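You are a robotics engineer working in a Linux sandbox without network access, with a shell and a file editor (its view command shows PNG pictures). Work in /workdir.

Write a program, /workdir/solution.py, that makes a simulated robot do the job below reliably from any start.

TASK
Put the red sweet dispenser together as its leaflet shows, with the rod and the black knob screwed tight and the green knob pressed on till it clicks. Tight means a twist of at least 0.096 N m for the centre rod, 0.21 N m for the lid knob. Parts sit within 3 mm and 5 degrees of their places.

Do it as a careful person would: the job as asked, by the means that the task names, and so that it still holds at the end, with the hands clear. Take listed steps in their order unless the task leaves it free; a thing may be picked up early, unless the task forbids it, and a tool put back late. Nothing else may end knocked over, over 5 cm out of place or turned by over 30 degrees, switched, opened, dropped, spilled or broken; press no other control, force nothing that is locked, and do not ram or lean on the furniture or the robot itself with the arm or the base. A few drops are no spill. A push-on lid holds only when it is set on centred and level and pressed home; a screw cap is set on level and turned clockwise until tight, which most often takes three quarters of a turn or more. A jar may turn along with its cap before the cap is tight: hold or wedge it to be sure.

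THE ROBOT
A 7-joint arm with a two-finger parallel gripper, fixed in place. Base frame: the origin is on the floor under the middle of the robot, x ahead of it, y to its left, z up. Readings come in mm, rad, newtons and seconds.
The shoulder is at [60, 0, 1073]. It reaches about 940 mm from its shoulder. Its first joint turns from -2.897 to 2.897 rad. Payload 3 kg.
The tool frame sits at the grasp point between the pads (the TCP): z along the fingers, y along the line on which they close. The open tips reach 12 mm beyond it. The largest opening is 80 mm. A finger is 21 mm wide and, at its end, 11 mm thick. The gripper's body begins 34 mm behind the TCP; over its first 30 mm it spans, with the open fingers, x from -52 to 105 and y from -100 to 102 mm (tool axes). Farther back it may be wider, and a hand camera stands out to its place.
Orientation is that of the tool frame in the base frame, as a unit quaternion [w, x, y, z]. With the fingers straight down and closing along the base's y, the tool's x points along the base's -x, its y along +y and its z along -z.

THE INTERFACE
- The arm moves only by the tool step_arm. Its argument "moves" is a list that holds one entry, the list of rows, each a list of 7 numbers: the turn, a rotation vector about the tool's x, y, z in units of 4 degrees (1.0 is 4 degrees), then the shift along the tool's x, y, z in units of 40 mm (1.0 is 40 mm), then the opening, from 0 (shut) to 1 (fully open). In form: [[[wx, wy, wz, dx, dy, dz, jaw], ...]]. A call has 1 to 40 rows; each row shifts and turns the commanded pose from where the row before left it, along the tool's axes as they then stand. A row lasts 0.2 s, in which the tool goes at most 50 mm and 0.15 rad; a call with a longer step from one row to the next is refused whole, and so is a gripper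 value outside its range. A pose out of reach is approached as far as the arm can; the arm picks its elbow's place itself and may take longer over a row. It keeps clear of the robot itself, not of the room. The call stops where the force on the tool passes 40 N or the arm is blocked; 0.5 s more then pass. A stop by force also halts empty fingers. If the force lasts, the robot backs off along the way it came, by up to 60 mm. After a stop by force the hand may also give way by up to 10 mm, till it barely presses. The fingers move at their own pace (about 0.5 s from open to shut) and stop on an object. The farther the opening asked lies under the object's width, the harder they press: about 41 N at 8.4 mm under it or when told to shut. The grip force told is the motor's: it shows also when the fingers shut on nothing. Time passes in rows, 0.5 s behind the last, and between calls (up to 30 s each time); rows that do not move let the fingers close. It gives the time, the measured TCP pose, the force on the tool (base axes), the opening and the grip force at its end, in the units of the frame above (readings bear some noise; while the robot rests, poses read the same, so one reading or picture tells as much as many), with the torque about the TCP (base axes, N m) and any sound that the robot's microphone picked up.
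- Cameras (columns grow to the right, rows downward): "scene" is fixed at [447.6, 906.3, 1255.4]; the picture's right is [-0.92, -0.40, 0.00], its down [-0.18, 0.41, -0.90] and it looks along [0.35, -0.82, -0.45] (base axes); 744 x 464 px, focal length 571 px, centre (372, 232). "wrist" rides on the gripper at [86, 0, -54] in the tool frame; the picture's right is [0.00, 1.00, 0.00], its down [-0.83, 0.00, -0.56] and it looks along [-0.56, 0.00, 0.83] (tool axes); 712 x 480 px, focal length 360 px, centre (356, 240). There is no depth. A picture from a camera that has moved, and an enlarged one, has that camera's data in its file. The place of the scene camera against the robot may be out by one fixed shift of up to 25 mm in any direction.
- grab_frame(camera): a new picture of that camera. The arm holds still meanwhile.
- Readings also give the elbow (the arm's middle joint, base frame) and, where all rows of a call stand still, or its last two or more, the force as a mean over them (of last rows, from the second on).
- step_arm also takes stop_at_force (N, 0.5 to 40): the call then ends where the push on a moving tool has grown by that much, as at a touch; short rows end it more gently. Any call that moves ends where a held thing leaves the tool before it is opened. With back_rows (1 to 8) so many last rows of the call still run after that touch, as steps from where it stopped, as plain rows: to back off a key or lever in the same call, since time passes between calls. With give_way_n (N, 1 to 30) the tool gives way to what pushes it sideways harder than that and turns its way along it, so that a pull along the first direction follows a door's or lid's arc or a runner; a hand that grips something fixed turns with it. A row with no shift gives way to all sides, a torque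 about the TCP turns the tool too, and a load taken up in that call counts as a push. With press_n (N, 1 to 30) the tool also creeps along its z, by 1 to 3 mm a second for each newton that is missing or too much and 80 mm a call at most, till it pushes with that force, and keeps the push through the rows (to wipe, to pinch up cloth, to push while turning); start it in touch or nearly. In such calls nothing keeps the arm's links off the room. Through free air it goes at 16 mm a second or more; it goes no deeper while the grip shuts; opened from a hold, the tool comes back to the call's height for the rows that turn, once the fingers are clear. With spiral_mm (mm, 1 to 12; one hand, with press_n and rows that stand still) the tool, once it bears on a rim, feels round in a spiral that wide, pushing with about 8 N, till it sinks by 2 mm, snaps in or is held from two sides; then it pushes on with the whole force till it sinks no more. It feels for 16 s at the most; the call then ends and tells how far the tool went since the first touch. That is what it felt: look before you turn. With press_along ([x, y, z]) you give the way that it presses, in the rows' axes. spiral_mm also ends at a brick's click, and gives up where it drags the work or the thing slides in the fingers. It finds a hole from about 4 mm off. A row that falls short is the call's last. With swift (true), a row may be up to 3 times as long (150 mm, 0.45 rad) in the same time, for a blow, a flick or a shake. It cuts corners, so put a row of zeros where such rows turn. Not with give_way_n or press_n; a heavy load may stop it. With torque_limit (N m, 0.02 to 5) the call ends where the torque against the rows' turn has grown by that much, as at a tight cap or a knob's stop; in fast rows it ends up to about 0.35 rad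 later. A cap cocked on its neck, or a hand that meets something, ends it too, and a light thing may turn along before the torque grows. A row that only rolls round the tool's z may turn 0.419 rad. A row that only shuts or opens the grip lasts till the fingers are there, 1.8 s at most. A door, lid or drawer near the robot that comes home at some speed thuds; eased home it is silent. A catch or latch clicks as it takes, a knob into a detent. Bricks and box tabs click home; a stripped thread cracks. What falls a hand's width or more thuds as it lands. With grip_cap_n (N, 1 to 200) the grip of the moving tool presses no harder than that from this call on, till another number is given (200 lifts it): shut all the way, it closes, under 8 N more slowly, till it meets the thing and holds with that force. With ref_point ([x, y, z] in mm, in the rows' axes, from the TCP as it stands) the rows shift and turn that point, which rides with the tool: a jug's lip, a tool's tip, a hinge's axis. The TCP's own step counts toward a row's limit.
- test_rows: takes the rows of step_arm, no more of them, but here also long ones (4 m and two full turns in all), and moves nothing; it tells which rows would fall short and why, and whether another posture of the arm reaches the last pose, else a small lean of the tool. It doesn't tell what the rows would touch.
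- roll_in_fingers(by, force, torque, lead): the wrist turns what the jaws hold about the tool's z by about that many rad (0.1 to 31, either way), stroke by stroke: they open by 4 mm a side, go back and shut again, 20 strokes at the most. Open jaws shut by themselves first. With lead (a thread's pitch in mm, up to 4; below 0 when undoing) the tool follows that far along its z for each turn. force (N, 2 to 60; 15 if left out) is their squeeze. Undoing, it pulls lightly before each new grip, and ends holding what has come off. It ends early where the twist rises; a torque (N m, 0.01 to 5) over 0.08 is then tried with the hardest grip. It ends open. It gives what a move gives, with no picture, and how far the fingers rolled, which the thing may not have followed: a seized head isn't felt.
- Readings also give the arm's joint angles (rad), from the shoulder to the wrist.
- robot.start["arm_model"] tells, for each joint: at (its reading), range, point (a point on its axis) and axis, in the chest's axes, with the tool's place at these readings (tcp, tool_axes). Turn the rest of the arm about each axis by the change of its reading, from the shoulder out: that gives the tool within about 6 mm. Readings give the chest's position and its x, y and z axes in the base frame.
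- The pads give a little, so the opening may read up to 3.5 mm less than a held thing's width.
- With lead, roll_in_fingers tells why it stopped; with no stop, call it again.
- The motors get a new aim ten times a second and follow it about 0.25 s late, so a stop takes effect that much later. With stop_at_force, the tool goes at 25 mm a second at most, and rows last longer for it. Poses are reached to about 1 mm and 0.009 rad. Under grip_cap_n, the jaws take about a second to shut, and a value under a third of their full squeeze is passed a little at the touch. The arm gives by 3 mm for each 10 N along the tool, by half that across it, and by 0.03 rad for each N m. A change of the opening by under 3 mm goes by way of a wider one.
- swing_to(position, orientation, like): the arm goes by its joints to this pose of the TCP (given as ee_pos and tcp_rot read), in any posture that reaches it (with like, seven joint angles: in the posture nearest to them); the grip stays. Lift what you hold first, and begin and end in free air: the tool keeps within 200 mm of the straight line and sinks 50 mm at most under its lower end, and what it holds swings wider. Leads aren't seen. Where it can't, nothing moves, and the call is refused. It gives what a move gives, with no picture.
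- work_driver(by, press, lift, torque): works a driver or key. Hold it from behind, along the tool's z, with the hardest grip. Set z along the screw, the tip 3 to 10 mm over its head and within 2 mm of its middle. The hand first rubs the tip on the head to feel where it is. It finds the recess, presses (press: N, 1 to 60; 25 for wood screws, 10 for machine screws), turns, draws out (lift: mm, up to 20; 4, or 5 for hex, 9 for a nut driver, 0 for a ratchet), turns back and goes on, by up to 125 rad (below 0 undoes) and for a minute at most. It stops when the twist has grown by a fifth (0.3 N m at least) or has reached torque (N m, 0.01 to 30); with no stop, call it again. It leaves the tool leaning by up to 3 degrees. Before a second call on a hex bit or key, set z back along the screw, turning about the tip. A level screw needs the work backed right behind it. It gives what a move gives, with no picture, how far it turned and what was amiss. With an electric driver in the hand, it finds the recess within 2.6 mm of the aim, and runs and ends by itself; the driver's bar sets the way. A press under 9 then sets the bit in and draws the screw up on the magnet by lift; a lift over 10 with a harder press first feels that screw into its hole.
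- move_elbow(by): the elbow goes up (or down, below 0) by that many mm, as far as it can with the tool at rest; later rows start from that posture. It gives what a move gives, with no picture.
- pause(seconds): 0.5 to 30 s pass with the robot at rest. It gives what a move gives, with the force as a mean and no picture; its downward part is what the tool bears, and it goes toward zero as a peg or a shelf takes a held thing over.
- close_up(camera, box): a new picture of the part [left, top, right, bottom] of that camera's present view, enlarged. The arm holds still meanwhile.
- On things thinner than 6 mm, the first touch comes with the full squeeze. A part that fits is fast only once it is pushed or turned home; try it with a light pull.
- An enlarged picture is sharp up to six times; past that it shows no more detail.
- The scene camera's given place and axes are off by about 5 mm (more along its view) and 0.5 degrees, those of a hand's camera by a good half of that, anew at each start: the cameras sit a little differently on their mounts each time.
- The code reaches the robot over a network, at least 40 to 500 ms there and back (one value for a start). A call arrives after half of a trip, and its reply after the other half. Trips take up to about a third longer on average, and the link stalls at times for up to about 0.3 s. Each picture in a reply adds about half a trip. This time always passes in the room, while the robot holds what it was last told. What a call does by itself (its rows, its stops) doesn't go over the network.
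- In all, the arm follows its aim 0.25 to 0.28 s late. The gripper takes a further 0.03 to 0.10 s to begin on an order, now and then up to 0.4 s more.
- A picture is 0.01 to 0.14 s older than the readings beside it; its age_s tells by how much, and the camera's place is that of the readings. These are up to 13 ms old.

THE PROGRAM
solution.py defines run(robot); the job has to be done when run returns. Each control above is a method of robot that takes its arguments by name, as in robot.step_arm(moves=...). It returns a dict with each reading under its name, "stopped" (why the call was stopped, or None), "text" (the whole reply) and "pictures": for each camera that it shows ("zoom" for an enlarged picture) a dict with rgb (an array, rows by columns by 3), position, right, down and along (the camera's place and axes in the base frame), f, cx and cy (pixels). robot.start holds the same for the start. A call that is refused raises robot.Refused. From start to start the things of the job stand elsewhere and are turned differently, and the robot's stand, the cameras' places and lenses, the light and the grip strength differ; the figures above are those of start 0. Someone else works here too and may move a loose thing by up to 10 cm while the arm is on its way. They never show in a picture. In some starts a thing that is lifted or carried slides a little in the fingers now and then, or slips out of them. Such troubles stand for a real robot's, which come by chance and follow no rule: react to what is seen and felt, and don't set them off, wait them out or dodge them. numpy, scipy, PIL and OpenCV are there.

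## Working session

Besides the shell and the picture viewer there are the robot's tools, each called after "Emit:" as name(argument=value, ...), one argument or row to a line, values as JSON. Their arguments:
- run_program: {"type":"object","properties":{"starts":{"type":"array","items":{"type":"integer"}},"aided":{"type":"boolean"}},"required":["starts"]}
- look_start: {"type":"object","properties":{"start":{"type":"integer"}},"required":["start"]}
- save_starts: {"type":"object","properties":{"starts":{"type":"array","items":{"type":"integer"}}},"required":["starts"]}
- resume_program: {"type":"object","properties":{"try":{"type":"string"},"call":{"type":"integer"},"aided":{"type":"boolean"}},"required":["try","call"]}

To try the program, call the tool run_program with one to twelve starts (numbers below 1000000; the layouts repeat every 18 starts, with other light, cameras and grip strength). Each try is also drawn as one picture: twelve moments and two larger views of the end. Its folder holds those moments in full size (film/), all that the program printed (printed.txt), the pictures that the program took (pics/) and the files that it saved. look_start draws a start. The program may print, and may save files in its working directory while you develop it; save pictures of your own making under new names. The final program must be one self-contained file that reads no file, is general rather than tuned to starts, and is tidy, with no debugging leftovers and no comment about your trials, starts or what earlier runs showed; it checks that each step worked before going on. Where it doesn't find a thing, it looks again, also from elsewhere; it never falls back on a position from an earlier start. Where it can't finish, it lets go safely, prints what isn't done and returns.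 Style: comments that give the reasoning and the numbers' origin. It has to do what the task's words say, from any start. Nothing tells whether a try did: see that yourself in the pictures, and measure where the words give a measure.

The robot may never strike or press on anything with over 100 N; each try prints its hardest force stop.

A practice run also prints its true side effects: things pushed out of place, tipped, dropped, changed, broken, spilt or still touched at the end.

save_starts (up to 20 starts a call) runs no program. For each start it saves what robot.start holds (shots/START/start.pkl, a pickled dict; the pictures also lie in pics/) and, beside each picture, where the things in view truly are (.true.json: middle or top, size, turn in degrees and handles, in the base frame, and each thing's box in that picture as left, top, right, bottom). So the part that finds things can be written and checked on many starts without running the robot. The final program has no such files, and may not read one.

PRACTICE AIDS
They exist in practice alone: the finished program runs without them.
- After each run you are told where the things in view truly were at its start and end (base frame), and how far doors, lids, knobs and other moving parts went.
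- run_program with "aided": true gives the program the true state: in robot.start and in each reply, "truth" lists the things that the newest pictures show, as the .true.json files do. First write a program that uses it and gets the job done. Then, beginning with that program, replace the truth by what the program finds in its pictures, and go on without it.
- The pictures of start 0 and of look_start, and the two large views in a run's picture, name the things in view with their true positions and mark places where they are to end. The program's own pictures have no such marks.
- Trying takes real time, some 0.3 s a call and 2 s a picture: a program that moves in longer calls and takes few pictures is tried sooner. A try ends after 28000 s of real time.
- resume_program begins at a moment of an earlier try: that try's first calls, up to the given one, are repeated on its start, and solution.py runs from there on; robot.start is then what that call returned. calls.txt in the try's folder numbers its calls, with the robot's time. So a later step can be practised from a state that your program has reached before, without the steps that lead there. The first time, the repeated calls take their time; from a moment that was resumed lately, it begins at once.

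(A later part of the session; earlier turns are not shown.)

```bash
cd /workdir; ls; cat src/a_geometry.py
```

```text
my
pics
runs
shots
solution.py
src
start0
"""Puts the sweet dispenser together in the order of its leaflet.

Each thing has a small model of its edges and its bulk. The edges are fitted to
the hand camera's pictures: on the table, in the fingers and in the finished
place. The bulk is what the hand is planned around. Lengths are in mm, angles
in rad unless named otherwise, and poses are 4 x 4 matrices in the base frame.
"""
import itertools

import cv2
import numpy as np
from scipy.optimize import least_squares
from scipy.spatial.transform import Rotation

DEG = np.pi / 180
UP = np.array([0.0, 0.0, 1.0])


class GiveUp(Exception):
    """The job can't be carried on."""


# ---------------------------------------------------------------- poses

def frame(position=(0, 0, 0), rotation=np.eye(3)):
    pose = np.eye(4)
    pose[:3, :3], pose[:3, 3] = rotation, position
    return pose


def shift(x=0.0, y=0.0, z=0.0):
    return frame((x, y, z))


def turn(x=0.0, y=0.0, z=0.0):
    return frame(rotation=cv2.Rodrigues(np.array([x, y, z], float))[0])


def inverse(pose):
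    return frame(-pose[:3, :3].T @ pose[:3, 3], pose[:3, :3].T)


def carry(pose, points):
    return np.asarray(points, float) @ pose[:3, :3].T + pose[:3, 3]


def nudge(six):
    return shift(*six[:3]) @ turn(*six[3:])


def rotvec(pose):
    return Rotation.from_matrix(pose[:3, :3]).as_rotvec()


def length(vectors):
    return np.linalg.norm(vectors, axis=-1)


def unit(vectors):
    return vectors / (length(vectors)[..., None] + 1e-12)


def wrap(angle):
    return (angle + np.pi) % (2 * np.pi) - np.pi


def heading(pose):
    return np.arctan2(pose[1, 0], pose[0, 0])


def tilt(pose):
    return np.arccos(np.clip(pose[2, 2], -1, 1))


def apart(a, b):
    return length(a[:3, 3] - b[:3, 3])


def swing(a, b):
    """The shortest turn that takes direction a to direction b."""
    axis = np.cross(a, b)
    return turn(*unit(axis) * np.arctan2(length(axis), np.dot(a, b)))


DOWN = turn(y=np.pi)    # fingers down, camera on the robot's side


def hand(yaw, lean=0.0):
    """A downward tool; with lean its fingers point away from the camera's side."""
    return turn(z=yaw) @ DOWN @ turn(y=-lean)


# ---------------------------------------------------------------- shapes

def arc(radius, z, x=0.0, y=0.0, span=(0, 360)):
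    """Points and tangents of a level circle, or of a part of it."""
    count = max(16, int(radius * (span[1] - span[0]) * DEG / 1.5))
    a = np.linspace(*span, count, endpoint=False) * DEG
    return (np.c_[x + radius * np.cos(a), y + radius * np.sin(a), np.full(count, z)],
            np.c_[-np.sin(a), np.cos(a), np.zeros(count)])


def line(a, b, step=1.5):
    a, b = np.array(a, float), np.array(b, float)
    count = max(2, int(length(b - a) / step))
    along = (np.arange(count) + 0.5) / count
    return a + along[:, None] * (b - a), np.tile(unit(b - a), (count, 1))


def spoke(degrees, r0, r1, z):
    c, s = np.cos(degrees * DEG), np.sin(degrees * DEG)
    return line((r0 * c, r0 * s, z), (r1 * c, r1 * s, z))


def outline(*corners):
    return [line(a, b) for a, b in zip(corners, corners[1:] + corners[:1])]


class Shape:
    """A thing in its own frame, whose origin is the middle of its foot.

    edges: its sharp edges. tubes: round solids (inner radius, outer radius,
    bottom, top). boxes: solids (low corner, high corner). walls: round sides
    whose outline shows (radius, bottom, radius, top). core: points inside it,
    which show its colour from any side.
    """

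    def __init__(self, edges=(), tubes=(), boxes=(), walls=(), colour=None, core=(),
                 opaque=True):
        self.points = np.vstack([np.zeros((0, 3))] + [e[0] for e in edges])
        self.tangents = np.vstack([np.zeros((0, 3))] + [e[1] for e in edges])
        self.tubes, self.boxes, self.walls = tubes, np.array(boxes, float), walls
        self.colour, self.opaque = colour, opaque
        self.core = np.vstack([np.zeros((0, 3))] + [e[0][::4] for e in core])

    def edges(self, eye):
        """The edges and side outlines that can be seen from eye."""
        points, tangents = [self.points], [self.tangents]
        for r0, z0, r1, z1 in self.walls:
            away = length(eye[:2])
            if away > 1.2 * max(r0, r1):
                for side in (-1, 1):
                    a = np.arctan2(eye[1], eye[0]) + side * np.arccos(r1 / away)
                    c, s = np.cos(a), np.sin(a)
                    p, t = line((r0 * c, r0 * s, z0), (r1 * c, r1 * s, z1))
                    points.append(p)
                    tangents.append(t)
        points, tangents = np.vstack(points), np.vstack(tangents)
        seen = ~self.hides(points, eye)
        return points[seen], tangents[seen]

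    def hides(self, points, eye, skin=0.4):
        """Which points have this solid between them and eye."""
        hidden = np.zeros(len(points), bool)
        if not self.opaque:
            return hidden
        ray = eye - points
        ray[abs(ray) < 1e-9] = 1e-9

        def slab(axis, low, high):
            t = (np.array([[low + skin], [high - skin]]) - points[:, axis]) / ray[:, axis]
            return t.min(0), t.max(0)

        def barrel(radius):
            a, b = (ray[:, :2] ** 2).sum(1), (ray[:, :2] * points[:, :2]).sum(1)
            root = np.sqrt(np.maximum(b * b - a * ((points[:, :2] ** 2).sum(1) - radius ** 2), 0))
            return (-b - root) / a, (-b + root) / a

        def common(*spans):
            return (np.max([s[0] for s in spans], 0).clip(0),
                    np.min([s[1] for s in spans], 0).clip(max=1))

        for inner, outer, bottom, top in self.tubes:
            enter, leave = common(slab(2, bottom, top), barrel(outer - skin))
            bore = barrel(inner + skin)
            hidden |= (enter < leave) & ~((inner > 0) & (bore[0] <= enter) & (leave <= bore[1]))
        for low, high in self.boxes:
            enter, leave = common(*(slab(k, low[k], high[k]) for k in range(3)))
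            hidden |= enter < leave
        return hidden

    def distance(self, points):
        """How far each point is from the solid (below 0 inside it)."""
        def beyond(*excess):
            return (np.sqrt(sum(np.maximum(e, 0) ** 2 for e in excess))
                    + np.minimum(np.maximum.reduce(excess), 0))

        x, y, z = np.moveaxis(points, -1, 0)
        radius = np.hypot(x, y)
        found = [beyond(np.maximum(inner - radius, radius - outer) if inner else radius - outer,
                        np.maximum(bottom - z, z - top))
                 for inner, outer, bottom, top in self.tubes]
        found += [beyond(*(np.maximum(a - v, v - b) for a, v, b in zip(low, (x, y, z), high)))
                  for low, high in self.boxes]
        return np.minimum.reduce(found)


# All sizes below were measured in enlarged pictures taken from several sides.
# The dispenser's frame has x away from the chute and the side box towards -y.
STUD_TOP = 110.5
PIN = (0.0, -93.7, 72.0)
TRAY_RING = (-109.0, 0.0)
BASE = Shape(
    edges=[arc(58.8, 102.7), arc(56.5, 103.4), arc(54.5, 101.3), arc(48.8, 95.2),
           arc(3, STUD_TOP), arc(27.5, 12.4, *TRAY_RING), arc(30.6, 12.3, *TRAY_RING),
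           arc(23, 66.5, span=(155, 205)), arc(42, 66.5, span=(155, 205)),
           spoke(155, 23, 42, 66.5), spoke(205, 23, 42, 66.5)],
    tubes=[(0, 65, 0, 14), (0, 58.8, 0, 66.5), (48.8, 58.8, 66, 95.2), (54.5, 58.8, 95, 101.6),
           (56, 58.8, 101, 103), (0, 5.5, 66, 102), (0, 3.3, 102, STUD_TOP)],
    boxes=[((-19, -114, 0), (19, -55, 60)), ((-144, -35, 0), (-55, 35, 6)),
           ((-83, -19, 44), (-55, 19, 60)), ((-3, -97, 60), (3, -90.5, 72))],
    colour="red",
    core=[arc(50, 100), arc(52, 20), arc(35, 50), arc(15, 3, *TRAY_RING), arc(10, 30, 0, -98),
          arc(12, 50, 0, -75), arc(10, 10, 0, -98)])

# The table's edges, and the shelving and wall that stand against its right
# and back edges, in the dispenser's frame: the dispenser is fixed to the table.
TABLE_LOW, TABLE_HIGH = np.array([-210.0, -425.0]), np.array([390.0, 425.0])
TABLE = Shape(boxes=[((*TABLE_LOW, -40), (*TABLE_HIGH, 0))])
SHELVING = Shape(boxes=[((-90, -900, 28), (400, -436, 67)), ((-92, -900, 28), (-82, -436, 143)),
                        ((-32, -900, 348), (400, -436, 465)), ((395, -900, 0), (500, 900, 900))])

# The leaflet is an A3 card that leans back from the middle of its lower edge.
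LEAFLET_LEAN = 27 * DEG
LEAFLET = Shape(edges=outline((0, -210, 0), (0, 210, 0), (0, 210, 297), (0, -210, 297)),
                boxes=[((0, -210, 0), (5, 210, 297))])
BOARD = Shape(edges=outline((-85, -30, 12), (85, -30, 12), (85, 30, 12), (-85, 30, 12)),
              boxes=[((-85, -30, 0), (85, 30, 12))], colour="wood",
              core=[line((-78, y, 9), (78, y, 9)) for y in (-20, 20)])

GEAR = Shape(edges=[arc(12, 20), arc(6, 20), arc(37.6, 5)],
             tubes=[(6, 36, 0, 5), (6, 12, 0, 20)], walls=[(12, 5, 12, 20)],
             colour="yellow", core=[arc(30, 3), arc(18, 3)])
WHEEL = Shape(edges=[arc(18, 26), arc(12.5, 26), arc(45, 14), arc(45, 0)],
              tubes=[(41, 45, 0, 14), (12.5, 18, 0, 26)], walls=[(18, 14, 18, 26)],
              colour="white", core=[arc(43, 13), arc(15.2, 25)])
# The guard's plate spans 240 degrees; in its place the gap faces +x.
GUARD = Shape(edges=[arc(24, 15), arc(18.6, 15), arc(48, 3, span=(60, 300)),
                     spoke(60, 25, 48, 3), spoke(300, 25, 48, 3)],
              tubes=[(18.6, 24, 0, 15)], boxes=[((-40, -25, 0), (-24, 25, 3))],
              walls=[(24, 3, 24, 15)],
              colour="blue", core=[arc(38, 2, span=(66, 294)), arc(21.3, 14)])
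ROD = Shape(edges=[arc(9, 100.5), arc(9, 0), arc(3, 127.5)],
            tubes=[(0, 9, 0, 100.5), (0, 3.9, 100.5, 127.5)],
            walls=[(9, 0, 9, 100.5), (3.9, 100.5, 3.9, 126)])
DRUM = Shape(edges=[arc(54, 110), arc(51, 110), arc(54, 0), arc(51, 0)],
             tubes=[(51, 54, 0, 110)], opaque=False)
LID = Shape(edges=[arc(19.6, 24), arc(4.4, 24), arc(58.7, 10), arc(59, 0)],
            tubes=[(0, 59, 0, 10), (0, 19.6, 0, 24)], walls=[(19.6, 10, 19.6, 24)],
            colour="red", core=[arc(50, 8), arc(30, 8)])
BLACK_KNOB = Shape(edges=[arc(15, 20), arc(15, 0)], tubes=[(0, 15, 0, 20)],
                   walls=[(15, 0, 15, 20)], colour="black", core=[arc(10, 17), arc(10, 6)])
GREEN_KNOB = Shape(edges=[arc(17, 24), arc(17, 0)], tubes=[(0, 17, 0, 24)],
                   walls=[(17, 0, 17, 24)], colour="green", core=[arc(12, 21), arc(12, 8)])
CUP = Shape(edges=[arc(27.3, 34), arc(25.6, 34), arc(25, 0)],
            tubes=[(25, 26.5, 0, 34), (0, 25, 0, 2)], walls=[(25, 0, 27.3, 34)])
```

```bash
cd /workdir; cat src/b_vision.py; cat my/dev.py; cat my/lib0.py; cat my/t_parts.py
```

```text
# ---------------------------------------------------------------- seeing

# The hand camera's nominal place on the tool; columns: right, down, along.
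MOUNT = frame((86.1, 0, -53.7), [[0, -0.8269, -0.5624], [1, 0, 0], [0, -0.5624, 0.8269]])
DIRECTIONS = 8      # edge directions that a search tells apart


def finger_boxes(opening):
    """Pad, slanted stem and root of both fingers, as corner points in the tool frame."""
    sections = [(12, 0, 11), (-8, 0, 14), (-27, 14, 27), (-36, 14, 27)]     # z, inner y, outer y
    return [np.array([(x, side * (opening / 2 + y), z) for z, *ys in pair for y in ys
                      for x in (-10.5, 10.5)])
            for side in (-1, 1) for pair in zip(sections, sections[1:])]


class View:
    """One picture. error is the camera's offset on its mount, shared by all its pictures."""

    def __init__(self, picture, error, opening=None):
        axes = np.array([picture[k] for k in ("right", "down", "along")], float).T
        self.given = frame(picture["position"], Rotation.from_matrix(axes).as_matrix())
        self.error, self.f = error, picture["f"]
        self.centre = np.array([picture["cx"], picture["cy"]]) - 0.5
        self.image = cv2.GaussianBlur(picture["rgb"].astype(np.float32), (0, 0), 1.0)
        self.tool = self.given @ inverse(MOUNT)
        self.free = np.zeros(self.image.shape[:2], np.uint8)
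        self.free[4:-4, 4:-4] = 1
        self.cache = {}
        if opening is not None:
            for corners in finger_boxes(opening):
                # 1 mm more all round covers what the finger's model leaves out.
                corners = corners + np.sign(corners - corners.mean(0))
                hull = cv2.convexHull(self.project(carry(self.tool, corners)).astype(np.int32))
                cv2.fillConvexPoly(self.free, hull, 0)

    @property
    def pose(self):
        return self.given @ nudge(self.error)

    @property
    def eye(self):
        return self.pose[:3, 3]

    def project(self, points, pose=None):
        local = carry(inverse(self.pose if pose is None else pose), points)
        return local[..., :2] / np.maximum(local[..., 2:], 1.0) * self.f + self.centre

    def scale(self, point):
        """Pixels for each mm at this point."""
        return self.f / max(carry(inverse(self.pose), point)[2], 30.0)

    def pixels(self, points):
        """Row and column of each point; those outside land on the masked border."""
        uv = np.rint(self.project(points))
        rows, columns = self.free.shape
        return uv[..., 1].clip(0, rows - 1).astype(int), uv[..., 0].clip(0, columns - 1).astype(int)

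    def shows(self, points):
        return self.free[self.pixels(points)] > 0

    def normals(self, points, tangents):
        along = unit(self.project(points + 0.2 * tangents) - self.project(points))
        return np.c_[along[:, 1], -along[:, 0]]

    def edge_maps(self, slack):
        """For each direction, how clear an edge (0 to 1) lies within slack pixels."""
        if "edges" not in self.cache:
            gx, gy = (cv2.Sobel(self.image, cv2.CV_32F, *d, scale=1 / 8) for d in ((1, 0), (0, 1)))
            xx, yy, xy = (gx * gx).sum(2), (gy * gy).sum(2), (gx * gy).sum(2)
            contrast = np.hypot(xx - yy, 2 * xy) / (self.image.mean(2) + 40) ** 2
            # Grain and soft shadows change by under 1.5 % a pixel, the drum's rim by 4 %.
            strength = contrast ** 2 / (contrast ** 2 + 0.02 ** 4)
            angle = np.arctan2(2 * xy, xx - yy)
            self.cache["edges"] = [
                (255 * strength * np.cos(angle - 2 * np.pi * k / DIRECTIONS).clip(0) ** 2)
                .astype(np.uint8) for k in range(DIRECTIONS)]
        disc = cv2.getStructuringElement(cv2.MORPH_ELLIPSE, (2 * slack + 1,) * 2)
        if slack not in self.cache:
            maps = np.array([cv2.dilate(m, disc) for m in self.cache["edges"]], np.float32)
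            # Clutter has edges in all directions; a true edge has none across it.
            across = np.roll(maps, DIRECTIONS // 2, 0)
            self.cache[slack] = (maps - 0.4 * across).clip(0).astype(np.uint8)
        return self.cache[slack]

    def colour(self, name):
        """Where the picture has this colour. Ratios of channels outlast changes of light."""
        if name not in self.cache:
            red, green, blue = np.moveaxis(np.log(self.image + 4), 2, 0)
            a, b = red - green, blue - green
            table = (a < -0.07) & (a > -0.3) & (b - a > 0.02) & (b < 0.1) & (self.free > 0)
            light = green - np.median(green[table] if table.mean() > 0.03 else green)
            grey = (abs(a + 0.05) < 0.17) & (abs(b) < 0.2)
            self.cache.update(
                red=(a > 0.42) & (abs(b) < 0.3), yellow=(a > 0) & (a < 0.5) & (b < -0.62),
                wood=(a > 0.08) & (a < 0.42) & (b < -0.18) & (b > -0.7),
                blue=(a < -0.3) & (b > 0.24), green=(a < -0.32) & (b < -0.22),
                white=grey & (light > 0.1), black=grey & (light < -0.33))
        return self.cache[name]


def visible_edges(shape, pose, view, hiders=(), most=400):
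    """Up to `most` edge points (own frame) that the view shows, and their normals in it."""
    points, tangents = shape.edges(carry(inverse(pose), view.eye))
    for other, other_pose in hiders:
        to_other = inverse(other_pose)
        seen = ~other.hides(carry(to_other @ pose, points), carry(to_other, view.eye))
        points, tangents = points[seen], tangents[seen]
    if len(points) > most:
        chosen = np.linspace(0, len(points) - 1, most).astype(int)
        points, tangents = points[chosen], tangents[chosen]
    return points, view.normals(carry(pose, points), tangents @ pose[:3, :3].T)


def match(shape, pose, views, shifts=np.zeros((1, 3)), slack=0.0, hiders=(), most=400):
    """How well (0 to 1) edges and colour agree with the thing at each shift from pose.

    slack is how far, in mm, an edge may be off.
    """
    found, sought, coloured, sampled = (np.zeros(len(shifts)) for _ in range(4))
    for view in views:
        points, normals = visible_edges(shape, pose, view, hiders, most)
        maps = view.edge_maps(int(np.clip(round(slack * view.scale(pose[:3, 3])), 0, 8)))
        kind = np.rint(np.arctan2(normals[:, 1], normals[:, 0]) / np.pi * DIRECTIONS).astype(int)
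        at = view.pixels(carry(pose, points) + shifts[:, None])
        free = view.free[at]
        found += (maps[(kind % DIRECTIONS, *at)] * free).sum(1) / 255
        sought += free.sum(1)
        if shape.colour:
            core = shape.core[::1 + len(shape.core) // most]
            for other, other_pose in hiders:
                to_other = inverse(other_pose)
                core = core[~other.hides(carry(to_other @ pose, core), carry(to_other, view.eye))]
            at = view.pixels(carry(pose, core) + shifts[:, None])
            coloured += (view.colour(shape.colour)[at] * view.free[at]).sum(1)
            sampled += view.free[at].sum(1)
    # A thing of which little shows must not score high by chance.
    score = found / np.maximum(sought, 0.4 * min(most, len(shape.points)))
    return score * coloured / np.maximum(sampled, 1) if shape.colour else score


def grid(radius, step, first=(1, 0, 0), second=(0, 1, 0)):
    steps = np.arange(-(radius // step), radius // step + 1) * step
    a, b = (g.reshape(-1, 1) for g in np.meshgrid(steps, steps))
    return a * np.array(first) + b * np.array(second)


def best_match(shape, poses, views, shifts, slack, hiders=(), most=120):
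    """The best of these poses under these shifts: (score, pose)."""
    best = (0.0, poses[0])
    for pose in poses:
        scores = match(shape, pose, views, shifts, slack, hiders, most)
        if scores.max() > best[0]:
            # With slack the best shifts form a plateau; its middle is the answer.
            top = shifts[scores.argmax()]
            plateau = (scores > 0.97 * scores.max()) & (length(shifts - top) < 3 * slack + 0.1)
            best = (scores.max(), shift(*shifts[plateau].mean(0)) @ pose)
    return best


def nearest_edges(view, at, normals, window):
    """From each pixel in `at`, the signed distance to the edge along its normal, and a weight."""
    steps = np.arange(-np.ceil(window) - 1, np.ceil(window) + 1.1, 0.5)
    across = (at[:, None] + normals[:, None] * steps[:, None]).astype(np.float32)
    along = np.c_[-normals[:, 1], normals[:, 0]].astype(np.float32)[:, None]
    profile = sum(cv2.remap(view.image, across + k * along, None, cv2.INTER_LINEAR)
                  for k in (-1, 0, 1)) / 3
    slope = length(profile[:, 2:] - profile[:, :-2])
    left, mid, right = slope[:, :-2], slope[:, 1:-1], slope[:, 2:]
    contrast = mid / (profile.mean((1, 2))[:, None] + 40)
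    peaks = (mid >= left) & (mid > right)
    merit = peaks * np.sqrt(contrast) * np.exp(-(steps[2:-2] / window) ** 2)
    i, k = np.arange(len(at)), merit.argmax(1)
    fine = (left[i, k] - right[i, k]) / (left[i, k] - 2 * mid[i, k] + right[i, k] - 1e-9) / 4
    weight = peaks[i, k] * contrast[i, k] ** 4 / (contrast[i, k] ** 4 + 0.02 ** 4)
    return steps[2:-2][k] + fine.clip(-0.25, 0.25), weight


def fit(shape, pose, views, spread, hiders=(), windows=(2.0, 1.5, 1.0, 0.8, 0.6, 0.6),
        camera_spread=None):
    """The pose near `pose` at which the model's edges lie on those of the pictures.

    spread: how far each shift (mm) and turn (degrees) of the thing's own frame
    may be off; 0 keeps it. With camera_spread the camera's offset is fitted too.
    """
    units = np.array([1, 1, 1, DEG, DEG, DEG])
    sigma = np.r_[spread * units, np.zeros(6) if camera_spread is None else camera_spread * units]
    loose = np.flatnonzero(sigma)
    x = np.r_[np.zeros(6), views[0].error]
    for window in windows:
        normal, pull = np.diag(np.ones(len(loose))), -x[loose] / sigma[loose]
        for view in views:
            now = pose @ nudge(x[:6])
            points, normals = visible_edges(shape, now, view, hiders)
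            seen = view.shows(carry(now, points))
            points, normals = points[seen], normals[seen]
            if len(points) < 8:
                continue

            def pixels(y):
                return view.project(carry(pose @ nudge(y[:6]), points), view.given @ nudge(y[6:]))

            at, reach = pixels(x), max(window * view.scale(now[:3, 3]), 1.5)
            miss, weight = nearest_edges(view, at, normals, reach)
            # Neighbouring points share their errors, so each counts as good to 1.5 pixels only.
            weight = weight / (1 + (miss / (0.4 * reach)) ** 2) ** 2 / 1.5 ** 2
            slopes = np.array([((pixels(x + 0.01 * sigma * (np.arange(12) == k)) - at) * normals)
                               .sum(1) * 100 for k in loose])
            normal += (slopes * weight) @ slopes.T
            pull += (slopes * weight) @ miss
        x[loose] += np.linalg.solve(normal, pull) * sigma[loose]
        views[0].error[:] = x[6:]
    return pose @ nudge(x[:6])


CAMERA_SPREAD = np.array([3, 3, 3, 0.4, 0.4, 0.4])      # mm and degrees, from the data sheet


def calibrate(site, views):
    """Fits the dispenser's pose and the camera's offset on its mount to the same pictures.

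    The rim has several edges close together, which a fit from afar would mix
    up. So each picture is first matched by itself, and the offset that explains
    their disagreement is the start for the common fit.
    """
    error = views[0].error
    marks = BASE.points[::15]
    seen = []
    for view in views:
        score, pose = best_match(BASE, [site], [view], grid(9, 0.75), 0.4, most=300)
        pose = fit(BASE, pose, [view], np.array([2, 2, 2, 0, 0, 1.5]), windows=(1.5, 1.2, 1, 0.8))
        shown = marks[view.shows(carry(pose, marks))]
        seen.append((view, shown, view.project(carry(pose, shown))))
    sigma = np.r_[5, 5, 2, 1e-3, 1e-3, 2, CAMERA_SPREAD] * np.tile([1, 1, 1, DEG, DEG, DEG], 2)

    def misses(x):
        return np.concatenate([x / sigma] + [
            (view.project(carry(site @ nudge(x[:6]), shown), view.given @ nudge(x[6:])) - at).ravel()
            for view, shown, at in seen])

    x = least_squares(misses, np.r_[np.zeros(6), error], x_scale=sigma, loss="soft_l1").x
    error[:] = x[6:]
    site = shift(*carry(site, x[:3])) @ turn(z=heading(site) + x[5])
    return fit(BASE, site, views, np.array([3, 3, 2, 0, 0, 1]), camera_spread=CAMERA_SPREAD,
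               windows=(1.2, 1.0, 0.8, 0.8, 0.6, 0.6))


import glob,sys,os,json
for _f in sorted(glob.glob('/workdir/src/*.py')): exec(compile(open(_f).read(),_f,'exec'))
np.set_printoptions(precision=2,suppress=True,linewidth=170)
def load(p):
    p=p[:-4] if p.endswith('.png') else p
    d=json.load(open(p+'.json')); d={k:(np.array(v) if isinstance(v,list) else v) for k,v in d.items()}
    d['rgb']=cv2.imread(p+'.png')[:,:,::-1].copy(); return d
def overlay(view,things,k=1,hiders=(),mask=True):
    im=cv2.resize(view.image[:,:,::-1],None,fx=k,fy=k,interpolation=cv2.INTER_CUBIC).clip(0,255)
    im=(255*(im/255)**.65).astype(np.uint8)
    if mask:
        cs,_=cv2.findContours(cv2.resize(view.free,None,fx=k,fy=k,interpolation=cv2.INTER_NEAREST),cv2.RETR_LIST,cv2.CHAIN_APPROX_NONE); cv2.drawContours(im,cs,-1,(255,0,255),1)
    for sh,T in things:
        p,n=visible_edges(sh,T,view,hiders,200)
        for q in view.project(carry(T,p)):
            if abs(q).max()<3000: cv2.circle(im,(int(((q[0]+.5)*k-.5)*16),int(((q[1]+.5)*k-.5)*16)),13,(255,255,0),-1,cv2.LINE_AA,4)
    return im
def montage(ims,cols,out='/workdir/my/t1.png',w=620):
    ims=[cv2.resize(i,(w,int(w*480/712)),interpolation=cv2.INTER_AREA) for i in ims]
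    while len(ims)%cols: ims.append(ims[0]*0)
    cv2.imwrite(out,np.vstack([np.hstack(ims[i:i+cols]) for i in range(0,len(ims),cols)]))
def show(T): return np.r_[T[:3,3],rotvec(T)/DEG]
def resid(shape_edges,base_shape,T,views,w=0.8,hiders=()):
    """per-curve radial / vertical correction"""
    for e in shape_edges:
        sh=Shape(edges=[e],tubes=base_shape.tubes,boxes=base_shape.boxes,opaque=base_shape.opaque); A=[];b=[];W=[];N=0
        for v in views:
            p,t=sh.edges(carry(inverse(T),v.eye))
            if not len(p): continue
            s=v.shows(carry(T,p))
            for o,oT in hiders: s&=~o.hides(carry(inverse(oT)@T,p),carry(inverse(oT),v.eye))
            p,t=p[s],t[s]
            if len(p)<3: continue
            n=v.normals(carry(T,p),t@T[:3,:3].T); at=v.project(carry(T,p)); sc=v.scale(T[:3,3])
            m,wt=nearest_edges(v,at,n,max(1.5,w*sc)); out=np.cross(t,UP)
            A.append(np.array([((v.project(carry(T,p+d))-at)*n).sum(1) for d in (out,UP,np.array([1,0,0]),np.array([0,1,0]))]).T/sc); b.append(m/sc); W.append(wt); N+=len(p)
        if not A: continue
        A,b,W=np.vstack(A),np.concatenate(b),np.concatenate(W); x=np.zeros(4)
        for i in range(10):
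            ww=W/(1+((b-A@x)/.2)**2)**2; x=np.linalg.solve((A.T*ww)@A+.3*np.eye(4),(A.T*ww)@b)
        print('  curve',e[0][0],'dr,dz,dx,dy',x,'mad %.2f'%np.median(abs(b-A@x)),'w %.2f'%W.mean(),N)
import numpy as np
from scipy.spatial.transform import Rotation as Rot
def pose(r):
    w,x,y,z=r['tcp_rot']
    return np.array(r['ee_pos'],float), Rot.from_quat([x,y,z,w]).as_matrix()
def down(yaw,pitch=0):
    R=np.array([[-1,0,0],[0,1,0],[0,0,-1.]])
    return Rot.from_euler('z',yaw,degrees=True).as_matrix()@R@Rot.from_euler('y',pitch,degrees=True).as_matrix()
class A:
    def __init__(s,robot):
        s.robot=robot; s.r=robot.start; s.jaw=min(1,s.r['grip_width']/80) if s.r['grip_force']<3 else 0
        if s.jaw>0.98: s.jaw=1
    def rows(s,p,R,step=40,turn=0.12,n=None):
        p0,R0=pose(s.r); p=np.array(p,float)
        rv=Rot.from_matrix(R0.T@R).as_rotvec()
        n=n or max(1,int(np.ceil(max(np.linalg.norm(p-p0)/step,np.linalg.norm(rv)/turn))))
        out=[];Rc=R0
        for i in range(n):
            d=Rc.T@(p-p0)/n
            out.append([*map(float,np.degrees(rv/n)/4),*map(float,d/40),s.jaw])
            Rc=Rc@Rot.from_rotvec(rv/n).as_matrix()
        return out
    def go(s,p,R=None,step=40,turn=0.12,**k):
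        if R is None: R=pose(s.r)[1]
        rows=s.rows(p,R,step,turn)
        for i in range(0,len(rows),40):
            s.r=s.robot.step_arm(moves=[rows[i:i+40]],**k)
            if s.r['stopped']: break
        pp,RR=pose(s.r)
        print('go',np.round(p,1),'err',np.round(pp-p,1),np.round(Rot.from_matrix(RR@R.T).as_rotvec(degrees=True),2),'F',s.r['force'],'w',s.r['grip_width'],s.r['stopped'],list(s.r.get('pictures',{})))
        return s.r
    def grip(s,j,**k):
        s.jaw=j
        s.r=s.robot.step_arm(moves=[[[0,0,0,0,0,0,j]]*3],**k)
        print('grip',j,s.r['grip_width'],s.r['grip_force'],s.r['force'])
    def aim(s,pt,dist,yaw,pitch=0):
        R=down(yaw,pitch)
        cam=np.array(pt,float)-dist*(R@np.array([-.5625,0,.8268]))
        return s.go(cam-R@np.array([86,0,-54.]),R)
    def zoom(s,pt,rad):
        f=s.robot.grab_frame(camera='wrist')['pictures']['wrist']
        d=np.array(pt)-f['position']; z=d@f['along']
        u=f['cx']+f['f']*(d@f['right'])/z; v=f['cy']+f['f']*(d@f['down'])/z; h=f['f']*rad/z
        b=[max(0,u-h*1.48),max(0,v-h),min(712,u+h*1.48),min(480,v+h)]
        return s.robot.close_up(camera='wrist',box=[int(x) for x in b])
exec(open('/workdir/my/dev.py').read())
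err=np.zeros(6)
V=[View(load(f'runs/007_start1/pics/{i:03d}_wrist'),err,80) for i in (4,8,12,15,19,23,26)]
for sub in ([0,1,2,4],[0,1,2,3,5],[0,1,2,4,6],range(7)):
    err[:]=0; T=calibrate(shift(631,56,740),[V[i] for i in sub]); print(sub,show(T),err[:3],err[3:]/DEG,carry(MOUNT@nudge(err)@inverse(MOUNT),[0,0,15]))
resid([arc(58.8, 102.7), arc(56.5, 103.4), arc(54.5, 101.3), arc(48.8, 95.2),arc(23, 66.5, span=(155, 205)), arc(42, 66.5, span=(155, 205)),spoke(155, 23, 42, 66.5), spoke(205, 23, 42, 66.5),arc(2.5,72,0,-93.7)],BASE,T,V)
np.save('my/err1.npy',err)
W=[View(load(f'runs/007_start1/pics/{i:03d}_wrist'),err,80) for i in (19,30,34,37,15,23)]
P='runs/004_start1/pics/'; ims=[]
for n,sh,i,c,eds in [('gear',GEAR,36,(592,-215),[arc(12,20),arc(6,20),arc(37.6,5),arc(35,5)]),('cup',CUP,41,(474,-155),[arc(27.3,34),arc(25.6,34),arc(25,0)]),
  ('guard',GUARD,59,(478,246),[arc(24,15),arc(18.6,15),arc(18.6,0),arc(48,3,span=(60,300)),spoke(60,25,48,3),spoke(300,25,48,3)]),('wheel',WHEEL,65,(565,394),[arc(18,26),arc(12.5,26),arc(45,14),arc(45,0),arc(41,14)]),
  ('lid',LID,70,(653,223),[arc(19.6,24),arc(4.4,24),arc(58.7,10),arc(59,0)]),('drum',DRUM,76,(834,360),[arc(54,110),arc(51,110),arc(54,0),arc(51,0)]),('green',GREEN_KNOB,53,(646,-322),[arc(17,24),arc(17,0)]),('black',BLACK_KNOB,53,(706,-330),[arc(15,20),arc(15,0)]),('rod',ROD,47,(712,-238),[arc(9,100.5),arc(9,0),arc(3,127.5)])]:
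    v=[View(load(P+f'{i:03d}_zoom'),err,80),View(load(P+f'{i-1:03d}_wrist'),err,80)]
    z=752 if n=='rod' else 740
    poses=[shift(*c,z)@turn(z=a*DEG) for a in (range(0,360,6) if n=='guard' else [0])]
    s,T1=best_match(sh,poses,v[:1],grid(20,1.5),1.0)
    T2=fit(sh,T1,v[:1],np.array([3,3,0,0,0,3 if n=='guard' else 0]))
    T3=fit(sh,T2,v[:1],np.array([3,3,3,3,3,3 if n=='guard' else 0]))
    print(n,round(s,2),show(T2),match(sh,T2,v[:1],slack=.4),'free',show(T3),[round(match(sh,T2,[w],slack=1.5)[0].item(),2) for w in W])
    resid(eds,sh,T2,v[:1],1.2)
    ims.append(overlay(v[0],[(sh,T2)],mask=False))
montage(ims,3)
```

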